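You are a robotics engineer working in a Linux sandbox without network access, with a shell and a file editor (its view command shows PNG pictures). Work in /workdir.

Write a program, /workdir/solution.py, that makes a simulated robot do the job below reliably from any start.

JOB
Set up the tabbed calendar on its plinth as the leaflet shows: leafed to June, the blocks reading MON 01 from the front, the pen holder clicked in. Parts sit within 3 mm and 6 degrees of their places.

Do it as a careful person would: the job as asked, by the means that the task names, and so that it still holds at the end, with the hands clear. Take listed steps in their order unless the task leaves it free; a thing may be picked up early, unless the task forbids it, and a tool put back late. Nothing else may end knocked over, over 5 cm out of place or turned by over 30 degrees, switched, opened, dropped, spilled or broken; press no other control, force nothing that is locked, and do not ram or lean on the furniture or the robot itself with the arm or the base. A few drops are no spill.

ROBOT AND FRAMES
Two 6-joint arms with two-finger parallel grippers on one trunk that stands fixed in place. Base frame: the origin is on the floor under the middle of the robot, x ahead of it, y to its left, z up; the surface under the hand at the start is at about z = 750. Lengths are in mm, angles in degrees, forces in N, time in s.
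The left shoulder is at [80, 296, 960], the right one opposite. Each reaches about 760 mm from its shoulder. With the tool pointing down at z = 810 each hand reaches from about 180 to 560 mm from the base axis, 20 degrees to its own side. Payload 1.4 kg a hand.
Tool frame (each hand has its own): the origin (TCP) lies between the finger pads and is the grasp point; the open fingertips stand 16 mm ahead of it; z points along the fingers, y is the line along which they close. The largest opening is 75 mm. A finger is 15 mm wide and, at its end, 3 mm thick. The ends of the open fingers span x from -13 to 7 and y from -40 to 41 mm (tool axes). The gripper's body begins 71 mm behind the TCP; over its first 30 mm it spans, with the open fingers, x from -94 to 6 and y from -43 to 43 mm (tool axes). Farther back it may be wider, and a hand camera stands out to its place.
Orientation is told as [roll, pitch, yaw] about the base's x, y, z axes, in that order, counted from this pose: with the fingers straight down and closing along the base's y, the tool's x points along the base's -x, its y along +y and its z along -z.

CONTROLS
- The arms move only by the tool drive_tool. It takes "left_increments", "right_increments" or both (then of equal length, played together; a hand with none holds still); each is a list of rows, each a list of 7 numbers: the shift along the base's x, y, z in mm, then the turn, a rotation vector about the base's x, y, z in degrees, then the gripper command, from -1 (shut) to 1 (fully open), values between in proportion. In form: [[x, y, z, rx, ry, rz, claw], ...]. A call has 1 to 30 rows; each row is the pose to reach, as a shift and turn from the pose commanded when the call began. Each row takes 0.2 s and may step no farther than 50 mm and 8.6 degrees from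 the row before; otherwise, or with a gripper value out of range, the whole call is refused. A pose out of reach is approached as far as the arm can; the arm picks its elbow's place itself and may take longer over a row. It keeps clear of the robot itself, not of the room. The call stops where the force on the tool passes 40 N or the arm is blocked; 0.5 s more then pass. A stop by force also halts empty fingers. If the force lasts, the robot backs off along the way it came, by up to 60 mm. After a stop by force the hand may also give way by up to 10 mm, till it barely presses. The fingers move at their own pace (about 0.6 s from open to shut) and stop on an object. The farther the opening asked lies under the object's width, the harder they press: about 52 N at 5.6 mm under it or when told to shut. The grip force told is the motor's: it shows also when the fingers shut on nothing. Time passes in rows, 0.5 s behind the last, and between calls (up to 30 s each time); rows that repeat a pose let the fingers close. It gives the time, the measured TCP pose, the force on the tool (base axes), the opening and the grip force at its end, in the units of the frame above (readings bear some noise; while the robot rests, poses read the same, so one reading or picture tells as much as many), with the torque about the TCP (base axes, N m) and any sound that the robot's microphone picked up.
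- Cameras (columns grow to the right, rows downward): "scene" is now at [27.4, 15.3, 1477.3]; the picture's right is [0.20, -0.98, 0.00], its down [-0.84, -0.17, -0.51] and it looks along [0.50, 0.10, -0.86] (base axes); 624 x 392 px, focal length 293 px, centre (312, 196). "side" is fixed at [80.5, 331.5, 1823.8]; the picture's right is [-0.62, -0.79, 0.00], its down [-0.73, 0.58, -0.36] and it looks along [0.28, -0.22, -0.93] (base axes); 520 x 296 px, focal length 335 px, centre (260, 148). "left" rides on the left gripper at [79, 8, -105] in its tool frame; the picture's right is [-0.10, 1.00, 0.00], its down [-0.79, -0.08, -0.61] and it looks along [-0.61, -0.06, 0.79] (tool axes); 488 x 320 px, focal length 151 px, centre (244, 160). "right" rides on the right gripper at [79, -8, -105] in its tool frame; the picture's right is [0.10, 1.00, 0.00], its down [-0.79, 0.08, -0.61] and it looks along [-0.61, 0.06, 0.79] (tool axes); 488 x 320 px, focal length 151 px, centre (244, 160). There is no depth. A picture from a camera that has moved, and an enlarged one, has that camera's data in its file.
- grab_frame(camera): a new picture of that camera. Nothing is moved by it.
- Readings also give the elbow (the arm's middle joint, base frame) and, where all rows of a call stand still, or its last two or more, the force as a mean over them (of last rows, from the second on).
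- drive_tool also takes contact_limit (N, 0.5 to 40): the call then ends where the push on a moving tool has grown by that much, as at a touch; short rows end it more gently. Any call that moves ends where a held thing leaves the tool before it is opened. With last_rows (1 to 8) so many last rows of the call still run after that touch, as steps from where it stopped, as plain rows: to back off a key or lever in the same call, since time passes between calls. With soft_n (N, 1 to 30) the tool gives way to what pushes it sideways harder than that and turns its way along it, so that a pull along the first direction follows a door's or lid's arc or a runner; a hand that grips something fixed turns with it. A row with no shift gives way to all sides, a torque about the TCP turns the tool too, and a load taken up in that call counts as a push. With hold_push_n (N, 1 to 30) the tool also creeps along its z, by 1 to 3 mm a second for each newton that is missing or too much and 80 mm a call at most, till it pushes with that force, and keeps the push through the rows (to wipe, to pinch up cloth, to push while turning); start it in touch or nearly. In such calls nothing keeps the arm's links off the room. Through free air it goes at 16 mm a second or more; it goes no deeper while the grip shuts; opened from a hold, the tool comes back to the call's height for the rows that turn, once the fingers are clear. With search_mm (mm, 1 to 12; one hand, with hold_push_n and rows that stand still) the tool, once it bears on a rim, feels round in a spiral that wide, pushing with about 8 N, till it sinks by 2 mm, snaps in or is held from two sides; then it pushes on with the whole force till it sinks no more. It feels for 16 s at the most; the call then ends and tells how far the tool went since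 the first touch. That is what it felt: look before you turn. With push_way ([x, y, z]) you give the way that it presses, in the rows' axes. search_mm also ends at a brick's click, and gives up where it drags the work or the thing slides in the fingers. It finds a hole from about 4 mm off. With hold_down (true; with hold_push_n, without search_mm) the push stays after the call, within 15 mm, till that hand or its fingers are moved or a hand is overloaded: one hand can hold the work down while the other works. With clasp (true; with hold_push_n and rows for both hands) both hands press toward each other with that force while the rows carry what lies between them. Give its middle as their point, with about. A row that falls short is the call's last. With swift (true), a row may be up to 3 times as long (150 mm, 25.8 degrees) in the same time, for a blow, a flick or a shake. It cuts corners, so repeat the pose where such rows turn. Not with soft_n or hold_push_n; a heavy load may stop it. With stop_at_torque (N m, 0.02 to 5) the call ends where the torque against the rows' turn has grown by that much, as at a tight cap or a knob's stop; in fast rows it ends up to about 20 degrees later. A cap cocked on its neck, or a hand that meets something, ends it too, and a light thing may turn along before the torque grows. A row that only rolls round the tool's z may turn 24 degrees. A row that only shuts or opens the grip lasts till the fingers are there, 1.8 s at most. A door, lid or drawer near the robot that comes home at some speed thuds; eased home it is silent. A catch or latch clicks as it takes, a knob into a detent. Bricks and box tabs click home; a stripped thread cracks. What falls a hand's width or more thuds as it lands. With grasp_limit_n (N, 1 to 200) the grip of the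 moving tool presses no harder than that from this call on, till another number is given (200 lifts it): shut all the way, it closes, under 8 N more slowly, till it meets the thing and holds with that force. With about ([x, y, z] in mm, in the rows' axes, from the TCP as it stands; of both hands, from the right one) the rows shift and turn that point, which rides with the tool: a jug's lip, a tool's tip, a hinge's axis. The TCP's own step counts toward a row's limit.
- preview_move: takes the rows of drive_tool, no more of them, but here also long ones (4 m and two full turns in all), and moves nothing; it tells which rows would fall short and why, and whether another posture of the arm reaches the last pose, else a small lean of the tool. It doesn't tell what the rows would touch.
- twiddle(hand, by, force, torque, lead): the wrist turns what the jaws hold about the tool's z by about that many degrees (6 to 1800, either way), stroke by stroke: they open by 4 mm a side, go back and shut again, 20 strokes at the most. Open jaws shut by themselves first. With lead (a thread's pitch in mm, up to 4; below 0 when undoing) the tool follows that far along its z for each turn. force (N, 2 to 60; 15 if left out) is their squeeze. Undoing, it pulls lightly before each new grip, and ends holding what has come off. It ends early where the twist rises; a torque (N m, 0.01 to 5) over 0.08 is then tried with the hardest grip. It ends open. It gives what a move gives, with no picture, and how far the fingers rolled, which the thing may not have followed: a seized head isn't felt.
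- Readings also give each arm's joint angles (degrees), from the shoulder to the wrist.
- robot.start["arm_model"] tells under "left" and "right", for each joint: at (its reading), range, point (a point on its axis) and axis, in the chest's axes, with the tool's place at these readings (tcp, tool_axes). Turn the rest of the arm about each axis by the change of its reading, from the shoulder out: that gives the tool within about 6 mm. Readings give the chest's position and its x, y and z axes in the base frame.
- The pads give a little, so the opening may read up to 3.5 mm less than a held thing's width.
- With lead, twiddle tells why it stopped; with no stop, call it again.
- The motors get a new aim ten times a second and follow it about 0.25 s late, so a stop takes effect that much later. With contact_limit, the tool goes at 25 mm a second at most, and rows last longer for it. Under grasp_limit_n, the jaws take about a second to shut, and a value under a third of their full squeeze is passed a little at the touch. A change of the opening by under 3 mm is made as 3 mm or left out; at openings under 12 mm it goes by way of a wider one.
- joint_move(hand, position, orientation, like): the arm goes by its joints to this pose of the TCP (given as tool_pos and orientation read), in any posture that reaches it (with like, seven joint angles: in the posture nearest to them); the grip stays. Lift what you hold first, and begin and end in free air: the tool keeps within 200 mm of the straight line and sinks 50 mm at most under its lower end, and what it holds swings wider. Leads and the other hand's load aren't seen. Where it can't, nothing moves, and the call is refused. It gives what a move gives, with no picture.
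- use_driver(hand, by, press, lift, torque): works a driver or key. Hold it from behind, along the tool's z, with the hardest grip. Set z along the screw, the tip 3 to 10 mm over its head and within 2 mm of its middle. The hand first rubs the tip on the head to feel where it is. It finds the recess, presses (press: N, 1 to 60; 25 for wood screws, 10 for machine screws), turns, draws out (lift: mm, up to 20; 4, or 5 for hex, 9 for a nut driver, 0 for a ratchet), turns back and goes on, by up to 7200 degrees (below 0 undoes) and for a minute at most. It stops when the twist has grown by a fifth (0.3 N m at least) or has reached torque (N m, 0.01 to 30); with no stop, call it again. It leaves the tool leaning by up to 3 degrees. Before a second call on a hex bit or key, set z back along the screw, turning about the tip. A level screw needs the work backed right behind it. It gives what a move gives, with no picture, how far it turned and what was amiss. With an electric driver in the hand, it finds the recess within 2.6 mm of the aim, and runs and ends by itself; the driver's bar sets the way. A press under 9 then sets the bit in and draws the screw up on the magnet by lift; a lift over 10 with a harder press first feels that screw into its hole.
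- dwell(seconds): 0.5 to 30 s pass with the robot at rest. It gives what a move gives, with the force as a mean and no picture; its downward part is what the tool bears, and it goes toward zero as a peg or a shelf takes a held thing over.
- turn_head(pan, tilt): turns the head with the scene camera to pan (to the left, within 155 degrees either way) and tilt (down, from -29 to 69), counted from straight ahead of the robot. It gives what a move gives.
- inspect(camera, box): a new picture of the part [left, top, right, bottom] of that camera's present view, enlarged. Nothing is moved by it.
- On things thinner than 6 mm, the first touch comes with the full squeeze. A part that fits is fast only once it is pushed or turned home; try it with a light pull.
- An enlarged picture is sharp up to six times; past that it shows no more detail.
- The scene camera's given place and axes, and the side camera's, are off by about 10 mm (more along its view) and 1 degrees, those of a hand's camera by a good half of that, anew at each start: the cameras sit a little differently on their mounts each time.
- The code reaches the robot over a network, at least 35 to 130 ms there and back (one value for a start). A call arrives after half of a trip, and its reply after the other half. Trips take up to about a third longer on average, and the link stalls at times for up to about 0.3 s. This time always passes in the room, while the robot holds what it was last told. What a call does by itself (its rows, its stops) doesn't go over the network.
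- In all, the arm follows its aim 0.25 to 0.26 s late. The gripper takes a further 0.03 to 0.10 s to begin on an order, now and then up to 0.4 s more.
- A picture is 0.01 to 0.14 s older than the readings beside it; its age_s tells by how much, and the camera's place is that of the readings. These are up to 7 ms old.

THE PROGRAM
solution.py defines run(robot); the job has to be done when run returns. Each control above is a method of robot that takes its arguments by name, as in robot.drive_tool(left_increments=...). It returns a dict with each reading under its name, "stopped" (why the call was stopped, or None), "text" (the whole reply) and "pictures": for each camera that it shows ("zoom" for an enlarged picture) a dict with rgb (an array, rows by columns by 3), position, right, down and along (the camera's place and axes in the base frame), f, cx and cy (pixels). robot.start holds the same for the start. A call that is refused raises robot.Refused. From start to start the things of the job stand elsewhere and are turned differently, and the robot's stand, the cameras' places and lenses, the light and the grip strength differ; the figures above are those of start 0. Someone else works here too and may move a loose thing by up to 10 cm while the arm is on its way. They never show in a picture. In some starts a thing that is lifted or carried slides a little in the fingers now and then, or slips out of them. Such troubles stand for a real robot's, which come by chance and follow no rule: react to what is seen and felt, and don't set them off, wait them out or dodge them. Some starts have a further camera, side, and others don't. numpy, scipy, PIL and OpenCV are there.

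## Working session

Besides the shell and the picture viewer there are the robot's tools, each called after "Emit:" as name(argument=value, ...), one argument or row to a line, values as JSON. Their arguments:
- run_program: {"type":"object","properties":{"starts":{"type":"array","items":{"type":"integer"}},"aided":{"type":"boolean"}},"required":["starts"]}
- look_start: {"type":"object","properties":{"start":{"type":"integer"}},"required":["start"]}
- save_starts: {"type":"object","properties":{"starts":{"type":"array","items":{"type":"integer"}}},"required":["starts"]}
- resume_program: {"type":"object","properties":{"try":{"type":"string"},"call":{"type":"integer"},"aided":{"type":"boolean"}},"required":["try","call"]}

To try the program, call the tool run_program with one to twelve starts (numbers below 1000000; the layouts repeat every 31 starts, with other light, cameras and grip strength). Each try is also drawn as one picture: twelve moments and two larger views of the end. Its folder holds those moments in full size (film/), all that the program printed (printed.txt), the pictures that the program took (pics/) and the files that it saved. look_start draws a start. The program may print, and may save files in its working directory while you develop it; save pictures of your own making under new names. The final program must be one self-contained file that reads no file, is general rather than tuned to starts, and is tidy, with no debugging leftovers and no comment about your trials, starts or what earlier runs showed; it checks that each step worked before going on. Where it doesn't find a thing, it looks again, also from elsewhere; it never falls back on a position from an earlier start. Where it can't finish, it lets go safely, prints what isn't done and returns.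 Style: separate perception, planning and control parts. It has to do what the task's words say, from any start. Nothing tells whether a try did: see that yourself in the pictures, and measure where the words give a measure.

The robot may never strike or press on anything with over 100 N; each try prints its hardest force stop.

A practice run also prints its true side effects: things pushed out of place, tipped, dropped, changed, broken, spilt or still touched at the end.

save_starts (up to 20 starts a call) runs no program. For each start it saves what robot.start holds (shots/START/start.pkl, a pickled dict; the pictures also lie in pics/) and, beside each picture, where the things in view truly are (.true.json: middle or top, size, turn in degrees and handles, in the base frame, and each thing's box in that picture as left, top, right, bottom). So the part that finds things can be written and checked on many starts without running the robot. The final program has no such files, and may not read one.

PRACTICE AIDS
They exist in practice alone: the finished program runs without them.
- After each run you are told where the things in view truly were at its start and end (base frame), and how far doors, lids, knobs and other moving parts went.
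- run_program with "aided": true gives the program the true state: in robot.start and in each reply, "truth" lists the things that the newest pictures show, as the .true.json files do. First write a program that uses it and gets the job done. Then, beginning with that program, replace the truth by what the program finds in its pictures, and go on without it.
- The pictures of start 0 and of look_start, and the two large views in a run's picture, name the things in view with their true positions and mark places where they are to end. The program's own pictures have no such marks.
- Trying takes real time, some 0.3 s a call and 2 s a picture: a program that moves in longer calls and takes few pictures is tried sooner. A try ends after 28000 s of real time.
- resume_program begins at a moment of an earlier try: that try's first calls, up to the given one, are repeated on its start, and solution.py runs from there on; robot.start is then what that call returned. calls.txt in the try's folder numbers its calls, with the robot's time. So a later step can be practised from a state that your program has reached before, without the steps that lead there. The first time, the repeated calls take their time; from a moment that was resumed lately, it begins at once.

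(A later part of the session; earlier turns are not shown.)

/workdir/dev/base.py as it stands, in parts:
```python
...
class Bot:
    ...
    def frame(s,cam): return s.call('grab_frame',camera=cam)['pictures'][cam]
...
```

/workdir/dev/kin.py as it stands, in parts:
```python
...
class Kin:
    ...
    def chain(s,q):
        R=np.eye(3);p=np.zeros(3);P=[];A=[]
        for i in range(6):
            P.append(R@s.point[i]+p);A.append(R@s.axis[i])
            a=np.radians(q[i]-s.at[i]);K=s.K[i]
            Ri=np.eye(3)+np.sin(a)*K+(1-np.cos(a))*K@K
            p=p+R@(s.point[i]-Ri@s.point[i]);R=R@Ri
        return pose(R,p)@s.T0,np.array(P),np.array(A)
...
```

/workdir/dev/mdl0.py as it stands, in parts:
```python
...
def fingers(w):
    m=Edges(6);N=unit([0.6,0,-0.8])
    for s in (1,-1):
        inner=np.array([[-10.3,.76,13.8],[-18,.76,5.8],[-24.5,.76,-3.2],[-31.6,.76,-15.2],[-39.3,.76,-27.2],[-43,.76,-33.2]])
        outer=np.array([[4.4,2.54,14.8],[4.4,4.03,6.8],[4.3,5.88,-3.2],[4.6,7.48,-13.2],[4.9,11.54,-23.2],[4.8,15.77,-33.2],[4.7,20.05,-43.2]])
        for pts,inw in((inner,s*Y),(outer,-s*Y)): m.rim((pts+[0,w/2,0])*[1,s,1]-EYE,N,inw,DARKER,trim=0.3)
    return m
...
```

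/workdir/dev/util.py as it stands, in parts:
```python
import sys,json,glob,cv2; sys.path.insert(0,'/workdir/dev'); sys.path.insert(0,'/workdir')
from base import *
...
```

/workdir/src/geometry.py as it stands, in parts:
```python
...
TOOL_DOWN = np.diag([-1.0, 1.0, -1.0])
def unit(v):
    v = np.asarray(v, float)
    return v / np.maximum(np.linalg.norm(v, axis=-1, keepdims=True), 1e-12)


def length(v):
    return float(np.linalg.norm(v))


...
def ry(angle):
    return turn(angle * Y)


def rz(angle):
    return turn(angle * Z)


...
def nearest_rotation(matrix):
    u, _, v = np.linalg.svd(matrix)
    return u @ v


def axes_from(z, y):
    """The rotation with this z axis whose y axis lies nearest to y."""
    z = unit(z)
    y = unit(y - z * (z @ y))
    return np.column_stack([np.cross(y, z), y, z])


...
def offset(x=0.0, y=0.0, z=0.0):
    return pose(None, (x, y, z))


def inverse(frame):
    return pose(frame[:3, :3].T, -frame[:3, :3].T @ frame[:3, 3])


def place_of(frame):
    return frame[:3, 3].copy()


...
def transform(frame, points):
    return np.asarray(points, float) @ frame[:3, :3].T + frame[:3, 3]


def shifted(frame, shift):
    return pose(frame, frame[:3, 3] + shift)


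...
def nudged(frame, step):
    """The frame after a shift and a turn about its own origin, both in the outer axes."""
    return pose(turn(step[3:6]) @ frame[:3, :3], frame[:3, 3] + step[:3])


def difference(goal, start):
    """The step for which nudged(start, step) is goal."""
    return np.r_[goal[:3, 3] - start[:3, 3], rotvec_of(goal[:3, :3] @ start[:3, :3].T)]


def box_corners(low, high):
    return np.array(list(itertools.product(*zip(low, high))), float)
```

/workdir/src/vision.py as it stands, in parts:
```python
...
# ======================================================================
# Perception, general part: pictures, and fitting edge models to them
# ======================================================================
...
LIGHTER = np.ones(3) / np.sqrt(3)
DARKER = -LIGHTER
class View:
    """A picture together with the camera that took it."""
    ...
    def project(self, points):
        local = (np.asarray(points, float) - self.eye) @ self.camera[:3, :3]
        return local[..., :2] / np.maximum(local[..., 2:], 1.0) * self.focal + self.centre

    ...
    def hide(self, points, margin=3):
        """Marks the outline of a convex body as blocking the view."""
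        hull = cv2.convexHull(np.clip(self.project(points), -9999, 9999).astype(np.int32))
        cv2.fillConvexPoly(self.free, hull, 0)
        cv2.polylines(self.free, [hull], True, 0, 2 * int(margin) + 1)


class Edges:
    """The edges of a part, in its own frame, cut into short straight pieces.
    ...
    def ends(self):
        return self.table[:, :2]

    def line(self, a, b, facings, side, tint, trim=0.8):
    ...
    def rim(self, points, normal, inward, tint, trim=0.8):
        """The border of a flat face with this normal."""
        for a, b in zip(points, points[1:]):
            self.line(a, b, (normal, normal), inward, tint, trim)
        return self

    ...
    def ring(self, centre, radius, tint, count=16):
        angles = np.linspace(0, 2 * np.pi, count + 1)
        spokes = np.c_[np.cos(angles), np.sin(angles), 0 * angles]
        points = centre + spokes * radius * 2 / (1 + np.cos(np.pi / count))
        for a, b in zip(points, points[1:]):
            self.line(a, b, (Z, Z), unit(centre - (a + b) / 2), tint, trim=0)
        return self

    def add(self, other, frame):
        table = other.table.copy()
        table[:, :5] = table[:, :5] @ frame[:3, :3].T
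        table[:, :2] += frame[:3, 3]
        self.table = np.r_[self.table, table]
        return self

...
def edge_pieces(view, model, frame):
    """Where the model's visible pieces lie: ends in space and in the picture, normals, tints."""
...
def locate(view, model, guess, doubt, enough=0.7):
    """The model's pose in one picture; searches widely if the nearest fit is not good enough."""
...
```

View /tmp/a.png

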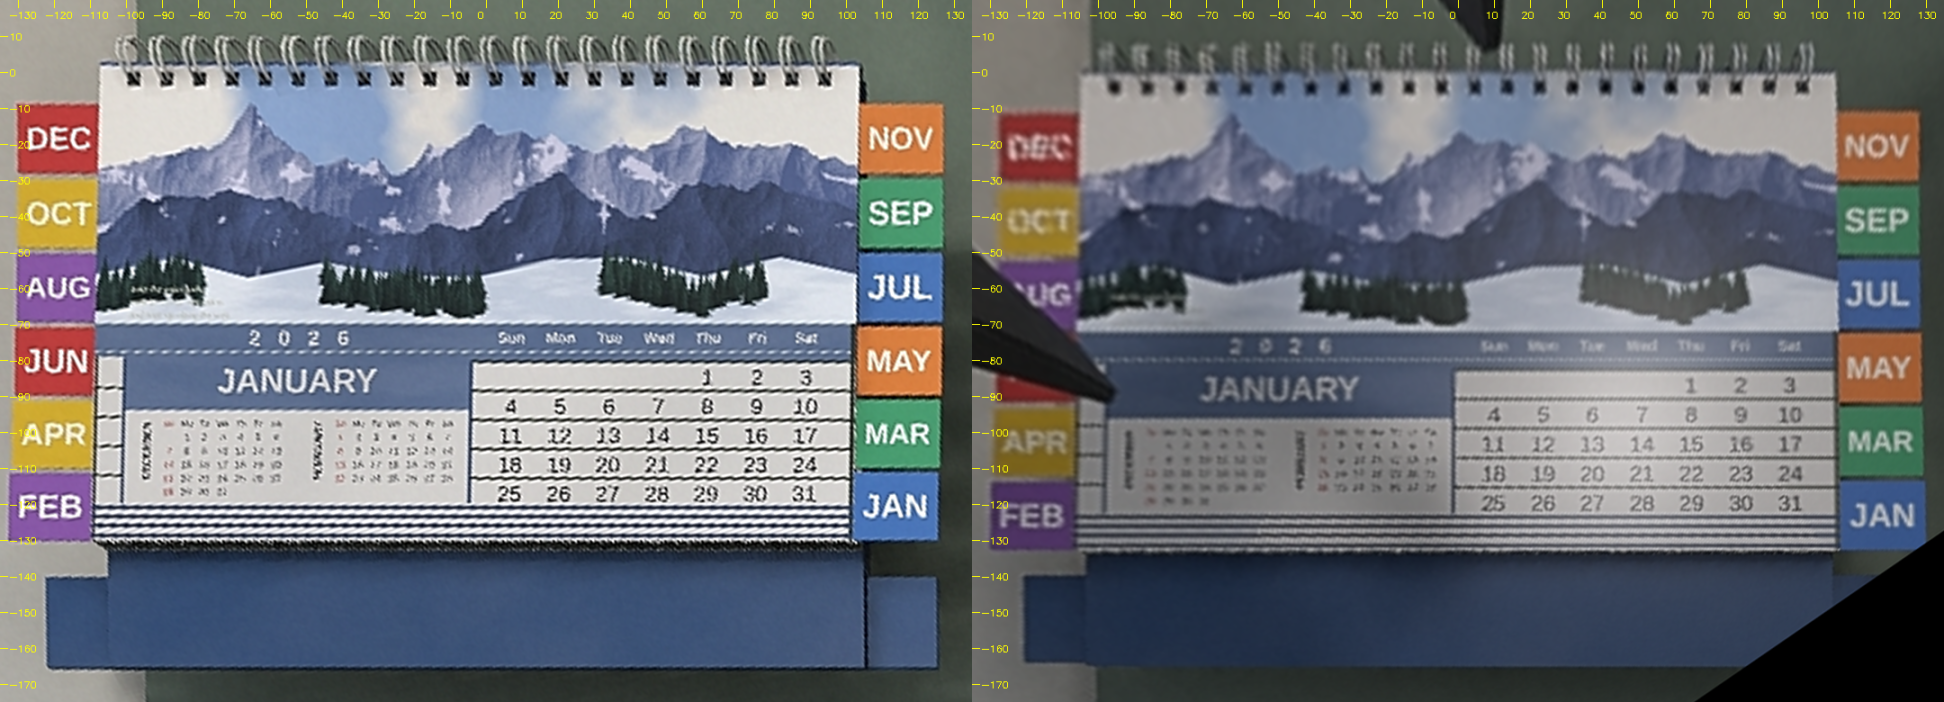

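```bash
cd /workdir; cat > src/parts.py <<'E'
from vision import *
# ======================================================================
# The parts: their sizes, and edge models of them
# ======================================================================
PAD_TOP = 755.0
PLINTH_TOP = 773.0

# Plinth frame: origin in the middle of its top, x to its right, y to its back.
PLINTH_LOW, PLINTH_HIGH = np.array([-162.5, -90, -18]), np.array([162.5, 90, 0])
RECESS_DEPTH = 5.0
GROOVES = np.array([[-17.6, -8.1, 0], [-17.6, 72.0, 0]])
GROOVE_SIZE = np.array([268.8, 11.6])
POCKETS = {"weekday": np.array([-79.6, -62.4, 0]), "white": np.array([-22.7, -62.4, 0]),
           "red": np.array([18.3, -62.4, 0])}
HOLE = np.array([134.1, -53.4, 0])

# Block frames: origin in the middle, z up; the weekday block reads MON from -y.
BLOCK_SIZES = {"weekday": np.array([62.0, 30, 30]), "white": np.full(3, 30.0), "red": np.full(3, 30.0)}

# Calendar frame: origin in the middle of the ring axis, x to the right, y from foot to rings,
# z out of the front page.
HALF_WIDTH, FOOT, PAGE_FOOT = 109.0, -171.4, -138.5
TAB_END, TAB_PITCH, TAB_HEIGHT = 133.0, 21.43, 20.1
EAR_END, EAR_TOP = 128.5, -144.5
FRONT_FACE, BACK_FACE = -1.8, -7.0
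HINGE, SPREAD = np.array([0, -8, -4.4]), 28.0
TAB_COLOURS = np.array([[48, 98, 175], [118, 68, 160], [52, 142, 92],
                        [205, 168, 42], [215, 105, 52], [178, 48, 55]], float)

WOOD_TINT = unit([1, -1, 0])
BOARD_TINT = unit([-1, -0.2, 1.2])


def chroma(colour):
    return unit(colour - np.mean(colour, -1, keepdims=True))


def add_recess(edges, centre, size):
    """The rim of a rectangular recess, and the foot of each wall that can be seen."""
    corners = centre + np.array([[-1, -1, 0], [1, -1, 0], [1, 1, 0], [-1, 1, 0]]) * np.r_[size, 0] / 2
    for k, wall in enumerate((Y, -X, -Y, X)):
        a, b = corners[k], corners[(k + 1) % 4]
        sunk = 2.2 * wall - 4.7 * Z
        edges.line(a, b, (Z, wall), wall - Z, DARKER, trim=1.5)
        edges.line(a, b, (Z, -wall), wall, DARKER, trim=1.5)
        edges.line(a + sunk, b + sunk, (wall - 0.15 * Z, (size[1 - k % 2] - 2) * Z - 5 * wall), Z, DARKER, trim=2.5)


def plinth_edges():
    edges = Edges(14).box(PLINTH_LOW, PLINTH_HIGH, WOOD_TINT, crease=DARKER)
    for groove in GROOVES:
        add_recess(edges, groove, GROOVE_SIZE)
    for name, pocket in POCKETS.items():
        add_recess(edges, pocket, BLOCK_SIZES[name][:2] + [3.5, 4.2])
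    return edges.ring(HOLE - 0.8 * Z, 5.5, DARKER, count=10)


def tab_corners(month):
    """The corners of a month's tab (January is 0) while its leaf lies on the front board."""
    side = 1 - 2 * (month % 2)
    low = PAGE_FOOT + month // 2 * TAB_PITCH
    corners = np.array([[HALF_WIDTH, low, 0], [TAB_END, low, 0],
                        [TAB_END, low + TAB_HEIGHT, 0], [HALF_WIDTH, low + TAB_HEIGHT, 0]]) * [side, 1, 1]
    corners[:, 2] = 1 + (3.7 - 0.42 * month) * corners[:, 1] / PAGE_FOOT
    return corners


def calendar_edges(first_month=0):
    """The front of the calendar, with the leaves from this month on."""
    edges = Edges(15)
    span = np.array([-X, X]) * HALF_WIDTH
    edges.line(*span + [0, FOOT, FRONT_FACE], (Z, Y), Y, BOARD_TINT)
    edges.line(*span + [0, FOOT, FRONT_FACE], (Z, -Y), Y, BOARD_TINT)
    if first_month == 0:
        edges.rim(span + Z, Z, -Y, LIGHTER)
        edges.rim(span + [0, -74.7, 3.0], Z, Y, LIGHTER)
        edges.rim([[-100, -99.6, 3.7], [-3, -99.6, 3.7]], Z, -Y, LIGHTER)
        edges.rim([[1, -86.0, 3.3], [105, -86.0, 3.3]], Z, -Y, LIGHTER)
    for month in range(first_month, 12):
        corners = tab_corners(month)
        for k in range(4):
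            a, b = corners[k], corners[(k + 1) % 4]
            edges.rim([a, b], Z, unit(corners.mean(0) - (a + b) / 2), chroma(TAB_COLOURS[month % 6]))
    return edges


# Tool frame. The outline of the finger on the +y side, with y counted from its pad.
FINGER_INNER = np.array([[-10.3, 0.8, 13.8], [-18.0, 0.8, 5.8], [-24.5, 0.8, -3.2],
                         [-31.6, 0.8, -15.2], [-39.3, 0.8, -27.2], [-43.0, 0.8, -33.2]])
FINGER_OUTER = np.array([[4.4, 2.5, 14.8], [4.4, 4.0, 6.8], [4.3, 5.9, -3.2], [4.6, 7.5, -13.2],
                         [4.9, 11.5, -23.2], [4.8, 15.8, -33.2], [4.7, 20.1, -43.2]])
FINGER_HULL = np.array([[5, 0, 16], [-11, 0, 16], [5, 3, 16], [5, 8, -13], [5, 28, -60],
                        [5, 0, -60], [-25, 0, -3], [-60, 0, -58], [-60, 28, -60]], float)
FINGERTIP = np.array([-3.0, 0, 16])


def finger_points(points, side, opening):
    return (points + [0, opening / 2, 0]) * [1, side, 1]


def finger_edges(opening):
    edges = Edges(6)
    for side in (1, -1):
        edges.rim(finger_points(FINGER_INNER, side, opening), [3, 0, -4], side * Y, DARKER, trim=0.3)
        edges.rim(finger_points(FINGER_OUTER, side, opening), [3, 0, -4], -side * Y, DARKER, trim=0.3)
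    return edges


PLINTH_EDGES = plinth_edges()
CALENDAR_EDGES = calendar_edges()
E
cat > src/arms.py <<'E'
from parts import *
# ======================================================================
# Control: kinematics, and a hand that makes up for friction and offsets
# ======================================================================
ROW_MM, ROW_DEGREES = 44.0, 7.6
FULL_OPENING = 75.0


class Chain:
    """The kinematics of one arm."""

    MOVING = [0, 1, 3, 4, 5, 6]

    def __init__(self, model, chest):
        self.rest = np.array(model["at"])[self.MOVING]
        self.low, self.high = np.array(model["range"])[self.MOVING].T
        self.points = transform(chest, np.array(model["point"])[self.MOVING])
        self.axes = unit(np.array(model["axis"])[self.MOVING] @ chest[:3, :3].T)
        self.tool = chest @ pose(nearest_rotation(np.array(model["tool_axes"]).T), model["tcp"])
        self.skews = np.cross(np.eye(3), self.axes[:, None])
        self.squares = self.skews @ self.skews

    def links(self, joints):
        """The tool's pose, and a point on each joint's axis with that axis."""
        angles = np.radians(joints - self.rest)[:, None, None]
        turns = np.eye(3) + np.sin(angles) * self.skews + (1 - np.cos(angles)) * self.squares
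        rotation, shift, points, axes = np.eye(3), np.zeros(3), np.zeros((6, 3)), np.zeros((6, 3))
        for k in range(6):
            points[k], axes[k] = rotation @ self.points[k] + shift, rotation @ self.axes[k]
            rotation = rotation @ turns[k]
            shift = points[k] - rotation @ self.points[k]
        return pose(rotation, shift) @ self.tool, points, axes

    def forward(self, joints):
        return self.links(joints)[0]

    def jacobian(self, joints, point):
        """How a point that rides on the tool shifts and turns for a degree of each joint."""
        _, points, axes = self.links(joints)
        return np.r_[np.radians(np.cross(axes, point - points)).T, axes.T]

    def solve(self, goal, seed):
        """The joint angles nearest to this pose, and by how many mm they miss it."""
        joints = np.array(seed, float)
        for _ in range(30):
            tool, points, axes = self.links(joints)
            miss = difference(goal, tool) * [1, 1, 1, 3, 3, 3]
            if length(miss) < 0.02:
                break
            slope = np.r_[np.radians(np.cross(axes, tool[:3, 3] - points)).T, 3 * axes.T]
            step = np.linalg.solve(slope.T @ slope + 0.02 * np.eye(6), slope.T @ miss)
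            moved = np.clip(joints + step * min(1, 25 / np.abs(step).max()), self.low, self.high)
            if length(moved - joints) < 0.002:
                break
            joints = moved
        return joints, length(miss)

    def room(self, joints):
        """Degrees to the nearest end of a joint's range."""
        return float(np.minimum(joints - self.low, self.high - joints).min())


class Link:
    """The robot and its newest readings."""

    def __init__(self, robot):
        self.robot = robot
        self.readings = dict(robot.start)

    def call(self, control, **arguments):
        reply = getattr(self.robot, control)(**arguments)
        self.readings.update(reply)
        return reply

    def picture(self, camera, box=None):
        if box is None:
            return self.call("grab_frame", camera=camera)["pictures"][camera]
        return self.call("inspect", camera=camera, box=[int(edge) for edge in box])["pictures"]["zoom"]


class Hand:
    """One arm. Poses are true ones: the motors' readings corrected by the offsets learnt so far."""

    DEAD_BAND = np.array([0.33, 0.75, 0.6, 0.45, 0.45, 0.55])
    RIPPLE = np.array([0.07, 0.15, 0.15, 0.14, 0.14, 0.15])
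    OFFSET_DOUBT = np.array([1.2, 0.7, 0.9, 1.5, 1.8, 3.5, 12, 12, 8])

    def __init__(self, link, name):
        self.link, self.name = link, name
        readings = link.readings
        chest = pose(nearest_rotation(np.array(readings["chest axes"]).T), readings["chest position"])
        self.chain = Chain(readings["arm_model"][name], chest)
        self.aim = self.motor_pose()
        self.claw = float(np.clip(2 * self.opening / FULL_OPENING - 1, -1, 1))
        self.leads = np.array([-self.DEAD_BAND, self.DEAD_BAND])
        self.offsets, self.offset_spread = np.zeros(9), np.diag(self.OFFSET_DOUBT ** 2)
        self.halted = None

    def reading(self, key):
        return np.array(self.link.readings[f"{self.name}_{key}"], float)

    @property
    def opening(self):
        return float(self.reading("gripper_width"))

    def motor_pose(self):
        rotation = Rotation.from_euler("xyz", self.reading("orientation"), degrees=True).as_matrix()
        return pose(rotation @ TOOL_DOWN, self.reading("tool_pos"))

    @property
    def joints(self):
        return self.chain.solve(self.motor_pose(), self.reading("joint angles")[Chain.MOVING])[0]

    def pose_at(self, joints):
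        return shifted(self.chain.forward(joints + self.offsets[:6]), self.offsets[6:])

    @property
    def pose(self):
        return self.pose_at(self.joints)

    def joints_for(self, goal, seed=None):
        """The motor angles for a true pose, or None if it is out of reach."""
        goal = shifted(goal, -self.offsets[6:])
        for start in (seed, self.chain.rest):
            if start is not None:
                joints, miss = self.chain.solve(goal, start)
                if miss < 0.5:
                    return joints - self.offsets[:6]
        return None

    def room_at(self, goal):
        joints = self.joints_for(goal)
        return -90.0 if joints is None else self.chain.room(joints)

    def learn_offsets(self, seen, known):
        """Corrects the offsets from the pose at which a part with a known pose was seen."""
        tool = self.pose
        miss = difference(known @ inverse(seen) @ tool, tool)
        slope = np.c_[self.chain.jacobian(self.joints, place_of(tool) - self.offsets[6:]), np.eye(6, 3)]
        noise = np.diag(np.square([1.5, 1.5, 1.5, 0.3, 0.3, 0.3]))
        gain = self.offset_spread @ slope.T @ np.linalg.inv(slope @ self.offset_spread @ slope.T + noise)
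        self.offsets += gain @ miss
        self.offset_spread -= gain @ slope @ self.offset_spread

    def send(self, aims, **options):
        """Drives the motors through these poses. Tells whether the last one was commanded."""
        rows, self.halted = [], None
        for aim in aims:
            before = rows[-1] if rows else self.aim
            step = difference(aim, before)
            count = int(max(length(step[:3]) / 49, length(step[3:]) / 8.4)) + 1
            rows += [nudged(before, step * (k + 1) / count) for k in range(count)]
        for first in range(0, len(rows), 18):
            part = rows[first:first + 18]
            increments = [[*map(float, difference(row, self.aim)), self.claw] for row in part]
            reply = self.link.call("drive_tool", **{f"{self.name}_increments": increments}, **options)
            self.halted = reply["stopped"] or next((key for key in reply if "out of reach" in key), None)
            self.aim = self.motor_pose() if self.halted else part[-1]
            if self.halted:
                return False
        return True

    def follow(self, path, learn=True, **options):
        """Takes the joints along a path, each commanded ahead by the lead that its friction needs."""
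        at, aims = self.joints, []
        for joints in path:
            way = np.clip((joints - at) / 0.08, -1, 1)
            lead = self.leads.mean(0) + way * (self.leads[1] - self.leads[0]) / 2
            aims.append(self.chain.forward(np.clip(joints + lead, self.chain.low + 0.3, self.chain.high - 0.3)))
            at = joints
        done = self.send(aims, **options)
        if done and learn:
            miss = np.clip((at - self.joints) * np.abs(way), -6, 6)
            own = np.clip(miss, -0.3, 0.3)
            self.leads += miss - own + 0.2 * own
            self.leads[(way > 0).astype(int), np.arange(6)] += 0.35 * own
            half = np.clip((self.leads[1] - self.leads[0]) / 2, 0.5 * self.DEAD_BAND, 1.8 * self.DEAD_BAND)
            self.leads = self.leads.mean(0) + [-half, half]
        return done

    def path_through(self, poses, pace=1.0):
        """Joint angles along straight lines through these poses, or None if one is out of reach."""
        path, before = [self.joints], self.pose
        for goal in poses:
            step = difference(goal, before)
            count = int(max(length(step[:3]) / ROW_MM, length(step[3:]) / ROW_DEGREES) / pace) + 1
            for k in range(count):
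                path.append(self.joints_for(nudged(before, step * (k + 1) / count), path[-1]))
                if path[-1] is None:
                    return None
            before = goal
        return path[1:]

    def swing_path(self, goal, pace=1.0):
        """Joint angles along a straight line in joint space, eased at both ends."""
        start = self.joints
        end = self.joints_for(goal, start)
        if end is None:
            return None
        knots = [self.chain.forward(start + (end - start) * share) for share in np.linspace(0, 1, 9)]
        steps = np.array([difference(b, a) for a, b in zip(knots, knots[1:])])
        rows = 8 * max(np.linalg.norm(steps[:, :3], axis=1).max() / ROW_MM,
                       np.linalg.norm(steps[:, 3:], axis=1).max() / ROW_DEGREES) / pace
        speeds = np.r_[0.5, np.ones(int(rows)), 0.5]
        return [start + (end - start) * share for share in np.cumsum(speeds) / speeds.sum()]

    def glide(self, *poses, pace=1.0, **options):
        path = self.path_through(poses, pace)
        return path is not None and self.follow(path, **options)

    def swing(self, goal, pace=1.0, **options):
        path = self.swing_path(goal, pace)
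        return path is not None and self.follow(path, **options)

    def settle(self, goal, point=None, within=(0.7, 0.7, 1.0, 1.0, 1.0, 0.7), tries=7):
        """Brings a point of the tool frame to its place, moving only the joints that help.

        within gives the error to put up with: three shifts and three turns, in the base axes.
        """
        carried = offset(*(FINGERTIP if point is None else point))
        weights = 1 / np.array(within, float)
        for attempt in range(tries + 1):
            joints = self.joints
            at = self.pose_at(joints) @ carried
            miss = difference(goal @ carried, at) * weights
            if np.abs(miss).max() < 1 or attempt == tries:
                break
            if np.abs(miss).max() > 8:
                moved = self.glide(goal, pace=0.4)
            else:
                slope = self.chain.jacobian(joints, place_of(at) - self.offsets[6:]) * weights[:, None]
                moved = self.follow([joints + self.steadiest_step(slope, miss)])
            if not moved:
                return False
        return bool(np.abs(miss).max() < 2)

    def steadiest_step(self, slope, miss):
        """The joint step that leaves the least error, given that each joint moved adds its ripple."""
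        ripple = (slope ** 2).sum(0) * self.RIPPLE ** 2
        options = []
        for used in list(itertools.product((0.0, 1.0), repeat=6))[1:]:
            part = slope * used
            step = np.linalg.solve(part.T @ part + 0.01 * np.eye(6), part.T @ miss)
            options.append((length(miss - part @ step) ** 2 + ripple @ used, step))
        return min(options, key=lambda option: option[0])[1]

    def open_to(self, opening, **options):
        self.claw = float(np.clip(2 * opening / FULL_OPENING - 1, -1, 1))
        return self.send([self.aim], **options)
E
cat > src/eyes.py <<'E'
from arms import *
# ======================================================================
# Perception: the cameras
# ======================================================================


def given_camera(picture):
    axes = np.column_stack([picture["right"], picture["down"], picture["along"]])
    return pose(nearest_rotation(axes), picture["position"])


class Camera:
    """A camera whose pose is kept more exactly than its pictures tell."""

    def __init__(self, link, name):
        self.link, self.name = link, name
        self.lens = link.robot.start["pictures"][name]
        self.pose = given_camera(self.lens)

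    def look(self, points=None, margin=6):
        """A new view; with points, one enlarged on them."""
        camera, box = self.pose, None
        if points is not None:
            whole = View(self.lens, camera)
            pixels = whole.project(points)
            low, high = (np.clip(corner, 0, whole.size) for corner in (pixels.min(0) - margin, pixels.max(0) + margin))
            half = np.maximum(high - low, whole.size / 6) / 2
            middle = np.clip((low + high) / 2, half, whole.size - half)
            box = np.r_[middle - half, middle + half] if (2 * half < 0.9 * whole.size).all() else None
        return View(self.link.picture(self.name, box), camera)


class HandCamera(Camera):
    """The camera on a hand. Its place on the hand is measured on the outline of the fingers."""

    def __init__(self, hand):
        self.link, self.name, self.hand = hand.link, hand.name, hand
        self.lens = self.link.robot.start["pictures"][self.name]
        self.mount = inverse(hand.motor_pose()) @ given_camera(self.lens)

    @property
    def pose(self):
        return self.hand.pose @ self.mount

    def measure_mount(self):
        """Tells whether the fingers stood out well enough."""
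        eye = offset(*place_of(self.mount))
        model = Edges().add(finger_edges(self.hand.opening), inverse(eye))
        view = Camera.look(self, transform(self.hand.pose @ eye, model.ends[:, 0]), margin=18)
        view.camera = self.mount
        fit = locate(view, model, eye, (5, 4, 5, 0.4, 0.4, 0.4), enough=0.85)
        if fit.support > 0.75:
            self.mount = eye @ inverse(fit.frame) @ self.mount
        return fit.support > 0.75

    def look(self, points=None, margin=6):
        view = super().look(points, margin)
        tool = self.hand.pose
        for side in (1, -1):
            view.hide(transform(tool, finger_points(FINGER_HULL, side, self.hand.opening)), 2)
        view.hide(transform(tool, box_corners([-60, -50, -90], [14, 50, -56])), 2)
        return view
E
cat > dev/lab.py <<'E'
import sys; sys.path.insert(0,'/workdir/src'); sys.path.insert(0,'/workdir/dev')
from eyes import *
import pickle,os,time
np.set_printoptions(precision=1,suppress=True,linewidth=200)
def truth(link,name,k=0):
    t=[t for t in link.readings.get('truth',[]) if t['name']==name]
    return t[k] if t else None
def tr(link,*names):
    for t in link.readings.get('truth',[]):
        if any(n in t['name'] for n in names): print('   T',t['name'],t['centre'],t.get('yaw',''),t.get('tilt',''),t.get('now',''),t.get('axis',''),t.get('pivot',''))
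def draw(view,pairs,scale=1.5):
    im=cv2.resize(view.rgb.astype(np.uint8)[:,:,::-1],None,fx=scale,fy=scale,interpolation=cv2.INTER_CUBIC)
    for model,T in pairs:
        _,px,_,_=edge_pieces(view,model,T)
        for a,b in px: cv2.line(im,tuple(((a*scale-.5)*16).astype(int)),tuple(((b*scale-.5)*16).astype(int)),(0,255,0),1,cv2.LINE_AA,4)
    return im
_n=[0]
def snap(view,*pairs,tag=''):
    _n[0]+=1;cv2.imwrite(f'dbg_{_n[0]:03d}_{tag}.png',draw(view,pairs))
PLINTH_CORNERS=box_corners(PLINTH_LOW,PLINTH_HIGH)
CAL_CORNERS=box_corners([-133,-172,-7],[133,8,5])
class Rig:
    def __init__(s,robot):
        s.link=Link(robot);s.L=Hand(s.link,'left');s.R=Hand(s.link,'right')
        if 'scene' in robot.start['pictures'] and 'left' in robot.start['pictures']:
            s.scene=Camera(s.link,'scene');s.L.cam=HandCamera(s.L);s.R.cam=HandCamera(s.R)
    def save(s,name,**extra):
        d={h.name:dict(aim=h.aim,claw=h.claw,leads=h.leads,offsets=h.offsets,offset_spread=h.offset_spread,mount=h.cam.mount,lens=h.cam.lens,chain=h.chain) for h in (s.L,s.R)}
        d['scene']=(s.scene.lens,s.scene.pose);d['extra']=extra;d['readings']={k:v for k,v in s.link.readings.items() if k!='pictures'}
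        pickle.dump(d,open(name+'.pkl','wb'));print('saved',name,'clock',s.link.readings['clock'],'call',s.link.robot._n-1)
    @staticmethod
    def load(robot,path):
        d=pickle.load(open(path,'rb'));s=Rig.__new__(Rig);s.link=Link(robot);s.link.readings={**d['readings'],**s.link.readings}
        for n in ('left','right'):
            h=Hand(s.link,n);e=d[n];c=HandCamera.__new__(HandCamera);c.link,c.name,c.hand,c.lens,c.mount=s.link,n,h,e.pop('lens'),e.pop('mount');h.cam=c;h.__dict__.update(e);setattr(s,n[0].upper(),h)
        s.scene=Camera.__new__(Camera);s.scene.link=s.link;s.scene.name='scene';s.scene.lens,s.scene.pose=d['scene']
        return s,d['extra']
    def calibrate(s):
        t=truth(s.link,'calendar plinth');P=pose(rz(t['yaw']),np.array(t['centre'])+[0,0,9]);s.P=P
        for h,sg in ((s.L,1),(s.R,-1)):
            h.swing(pose(TOOL_DOWN,[260,sg*520,1000]));print(h.name,'mount',h.cam.measure_mount(),h.cam.mount[:3,3])
        for h,sg in ((s.L,1),(s.R,-1)):
            for yaw,pit,d in ((-sg*10,-12,[-40,sg*60,170]),(-sg*70,-20,[-50,sg*0,170])):
                h.swing(pose(rz(yaw)@ry(pit)@TOOL_DOWN,place_of(P)+d))
                v=h.cam.look(transform(P,PLINTH_CORNERS),20);f=locate(v,PLINTH_EDGES,P,(10,10,8,2,2,3))
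                print(h.name,round(f.support,2),f.count,difference(f.frame,P));h.learn_offsets(f.frame,P)
            print(h.offsets)
            h.swing(pose(TOOL_DOWN,[260,sg*520,1000]))
E
cat > solution.py <<'E'
import sys; sys.path.insert(0,'/workdir/dev')
from lab import *
def run(robot):
    g=Rig(robot);g.calibrate();g.save('calibrated',P=g.P)
    rng=np.random.default_rng(0);R=g.R
    np.set_printoptions(precision=2)
    for i in range(10):
        T=pose(rz(rng.uniform(0,95))@ry(rng.uniform(-20,0))@TOOL_DOWN,place_of(g.P)+[rng.uniform(-90,-40),rng.uniform(-130,-20),90])
        if R.room_at(shifted(T,[0,0,50]))<4: continue
        R.swing(shifted(T,[0,0,40]));R.glide(T,pace=0.4);e0=difference(T,R.pose);n=robot._n
        ok=R.settle(T);e1=difference(T@offset(*FINGERTIP),R.pose@offset(*FINGERTIP));n=robot._n-n
        v=R.cam.look();f=locate(v,PLINTH_EDGES,g.P,(3,3,3,1,1,1));seen=difference(g.P@inverse(f.frame)@R.pose,R.pose)
        T2=shifted(T,[0,0,-7]);R.glide(T2,pace=0.1);e2=difference(T2,R.pose)
        print(e0[:3],n,ok,e1,'down',e2[:3],'seen',seen)
    print(R.leads)
E
```

```text
(no output)
```

Emit:
run_program(
  starts=[1],
  aided=true,
)

```text
start 1: the program ran to its end; ended at 103 s after 92 calls; force stops 0; side effects: none; picture: runs/012_start1/film.png
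truly, at the start (base frame, mm): calendar plinth middle [446.0, 68.0, 764.0], turned -94.0 degrees; date cube middle [398.0, -157.0, 770.0], turned -68.0 degrees; tabbed calendar middle [426.0, 386.0, 794.0], turned -90.0 degrees; weekday block middle [357.0, -223.0, 770.0], turned -82.0 degrees; date cube middle [472.0, -331.0, 770.0], turned 153.0 degrees; desk pen middle [526.0, -244.0, 827.0], turned -90.0 degrees; pen holder middle [527.0, -186.0, 807.0], turned -90.0 degrees; desk pad middle [429.0, 86.0, 752.0], turned -90.0 degrees; pen middle [440.0, -610.0, 755.0], turned -10.0 degrees; back board middle [415.0, 386.0, 792.0], turned to -0.0 degrees (shut 0.0, open 28.0); tabbed january leaf middle [435.0, 384.0, 798.0], turned to -0.0 degrees (shut 0.0, open 329.0); tabbed march leaf middle [436.0, 384.0, 798.0], turned to -0.0 degrees (shut 0.0, open 329.0); tabbed may leaf middle [436.0, 384.0, 797.0], turned to -0.0 degrees (shut 0.0, open 329.0); tabbed july leaf middle [436.0, 384.0, 797.0], turned to -0.0 degrees (shut 0.0, open 329.0); tabbed september leaf middle [437.0, 384.0, 796.0], turned to -0.0 degrees (shut 0.0, open 329.0); pen middle [400.0, -655.0, 755.0], turned 5.0 degrees
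truly, at the end (base frame, mm): calendar plinth middle [446.0, 68.0, 764.0], turned -94.0 degrees; date cube middle [398.0, -157.0, 770.0], turned -68.0 degrees; tabbed calendar middle [426.0, 386.0, 794.0], turned -90.0 degrees; weekday block middle [357.0, -223.0, 770.0], turned -82.0 degrees; date cube middle [472.0, -331.0, 770.0], turned 153.0 degrees; desk pen middle [526.0, -244.0, 827.0], turned -90.0 degrees; pen holder middle [527.0, -186.0, 807.0], turned -90.0 degrees; desk pad middle [429.0, 86.0, 752.0], turned -90.0 degrees; drilled block middle [527.0, -214.0, 772.0], turned -90.0 degrees; back board middle [415.0, 386.0, 792.0], turned to -0.0 degrees (shut 0.0, open 28.0); tabbed february leaf middle [435.0, 388.0, 798.0], turned to -0.0 degrees (shut 0.0, open 329.0); leaflet middle [710.0, 5.0, 883.0], turned -90.0 degrees; tabbed april leaf middle [436.0, 388.0, 798.0], turned to -0.0 degrees (shut 0.0, open 329.0); tabbed june leaf middle [436.0, 388.0, 797.0], turned to -0.0 degrees (shut 0.0, open 329.0); tabbed january leaf middle [435.0, 384.0, 798.0], turned to -0.0 degrees (shut 0.0, open 329.0); tabbed august leaf middle [436.0, 388.0, 797.0], turned to -0.0 degrees (shut 0.0, open 329.0)
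truly, parts that move: back board turns from 0 (shut) to 28 (open) degrees: -0 at the start, -0 to -0 on the way, -0 at the end; tabbed january leaf turns from 0 (shut) to 329 (open) degrees: -0 at the start, -0 to -0 on the way, -0 at the end; tabbed march leaf turns from 0 (shut) to 329 (open) degrees: -0 at the start, -0 to -0 on the way, -0 at the end; tabbed may leaf turns from 0 (shut) to 329 (open) degrees: -0 at the start, -0 to -0 on the way, -0 at the end; tabbed july leaf turns from 0 (shut) to 329 (open) degrees: -0 at the start, -0 to -0 on the way, -0 at the end; tabbed september leaf turns from 0 (shut) to 329 (open) degrees: -0 at the start, -0 to -0 on the way, -0 at the end; tabbed february leaf turns from 0 (shut) to 329 (open) degrees: -0 at the start, -0 to -0 on the way, -0 at the end; tabbed april leaf turns from 0 (shut) to 329 (open) degrees: -0 at the start, -0 to -0 on the way, -0 at the end
left mount True [  82.5    5.  -113.7]
right mount True [  88.1  -11.6 -115.1]
left 0.94 240 [  7.1 -20.9  12.4  -5.4  -1.5   1.5]
left 0.91 155 [ 0.2 -6.   3.2 -0.9 -0.4 -0.2]
[ 0.6  0.4  0.9  2.6  4.2 -1.6  9.1 -6.6  1.2]
right 0.91 235 [ 8.3 20.7  8.8  2.1 -3.6  2.3]
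right 0.81 146 [-0.4 -1.4  4.2  0.3 -0.4  0.2]
[-0.9  0.6  0.9  3.  -0.5  1.7  7.9  2.2  3.4]
saved calibrated clock 27.3 call 15
[-0.42 -1.82  0.15] 7 True [ 0.4  -0.65  1.15  0.34 -0.18 -0.28] down [1.02 0.92 1.48] seen [ 4.37 -3.53  0.41 -0.06  0.35 -0.05]
[-0.26 -0.48  0.41] 0 True [-0.27 -0.52  0.41 -0.14  0.02 -0.05] down [-0.39  1.03  0.68] seen [ 3.05 -5.08  0.55 -0.06 -0.03  0.06]
[-1.21 -1.79 -1.47] 7 True [-0.43 -0.84 -1.15  0.08  0.25 -0.13] down [-0.21 -0.7  -1.65] seen [ 3.44 -2.13  0.64 -0.12 -0.05 -0.08]
[0.   0.85 0.57] 1 True [-0.1  -0.2   0.   -0.22  0.02 -0.27] down [ 0.64 -0.48  0.43] seen [ 4.02 -2.38  0.02 -0.26  0.48  0.3 ]
[-0.2  -1.33 -0.95] 1 True [ 0.23 -0.37 -0.63 -0.06 -0.31 -0.05] down [-1.19 -0.61 -1.19] seen [ 4.17 -4.48 -0.09 -0.05  0.2   0.07]
[1.18 0.75 1.87] 4 True [ 0.4   0.5   0.33  0.25 -0.17  0.09] down [ 0.11 -0.29 -1.82] seen [ 3.02 -1.34 -0.33  0.26  0.08  0.02]
[1.96 1.81 6.51] 3 True [0.16 0.3  0.2  0.24 0.02 0.35] down [-0.1  -0.61 -1.74] seen [ 1.94 -4.06 -0.43 -0.2   0.2   0.01]
[-0.72  0.66 -0.92] 7 True [ 0.5   0.36  0.7   0.34 -0.5   0.02] down [0.88 0.39 0.08] seen [ 2.73 -2.98 -0.2   0.01  0.43  0.23]
[ 0.04 -0.64 -0.09] 0 True [ 0.05 -0.66 -0.09 -0.04 -0.01 -0.06] down [ 0.59  0.15 -0.22] seen [ 2.53 -0.67  0.74  0.06 -0.06  0.13]
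[-1.4  -1.   -1.19] 7 True [-0.68  0.9  -1.34 -0.17 -0.08  0.05] down [-0.75 -0.3  -1.86] seen [ 2.29 -2.18  0.27 -0.03 -0.03  0.2 ]
[[-0.26 -0.94 -0.23 -0.5  -0.21 -0.5 ]
 [ 0.1   0.72  0.65  0.26  0.27  0.38]]
```

```bash
cd /workdir; cat > dev/off.py <<'E'
from lab import *
import json
class FakeRobot:
    def __init__(s,n): s.start=pickle.load(open(f'/workdir/shots/{n}/start.pkl','rb'))
def things(n):
    out={}
    for c in ('scene','side','left','right'):
        f=f'/workdir/shots/{n}/pics/000_{c}.true.json'
        if os.path.exists(f):
            for t in json.load(open(f))['things']:
                k=t['name']
                if k in('date cube','pen'): k=k+str(t['centre'][:2])
                out[k]=t
    return out
_l=Link(FakeRobot(0));L=Hand(_l,'left');R=Hand(_l,'right')
E
cat > /tmp/t.py <<'E'
from off import *
names={}
for n in range(20):
    T=things(n);pad=np.array(T['desk pad']['centre'])
    for k,t in T.items():
        if 'leaf' in k and k!='leaflet' or k.startswith(('date','pen[')): continue
        names.setdefault(k,[]).append((np.array(t['centre'])-pad*[1,1,0],t.get('size'),t.get('yaw'),t.get('foot_top_z')))
for k,v in names.items():
    a=np.array([x[0] for x in v]);print(k,len(v),a.min(0),a.max(0),v[0][1:],sorted(set(x[2] for x in v if x[2] is not None))[:6])
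def foot(psi,a,roll,x=0,depth=24):
    z=rz(psi)@rx(-a)@Y;R_=axes_from(z,roll*Z)
    return pose(R_,np.array([x,FOOT+depth,-4.4])-R_@FINGERTIP)
for n in range(20):
    T=things(n);c=T['tabbed calendar'];C=pose(rz(c['yaw']),c['centre'])@offset(0,81.5,1)
    s=''
    for psi in (-55,-40,-25,0,25,40,55):
        best=None
        for a in range(10,50,5):
            r=[min(L.room_at(C@foot(psi,a,roll)),L.room_at(C@foot(psi,a,roll)@offset(0,0,-50))) for roll in (1,-1)]
            if max(r)>7: best=(a,''.join(ch for ch,q in zip('+-',r) if q>7));break
        s+=f' {psi}:{best[0]}{best[1]:2s}' if best else f' {psi}:none'
    print(n,c['centre'][:2],T['calendar plinth']['centre'][:2],T['calendar plinth']['yaw'],'pad',T['desk pad']['centre'][:2],s)
E
./py /tmp/t.py
```

```text
Traceback (most recent call last):
  File "/tmp/t.py", line 4, in <module>
    T=things(n);pad=np.array(T['desk pad']['centre'])
                             ~^^^^^^^^^^^^
KeyError: 'desk pad'
```

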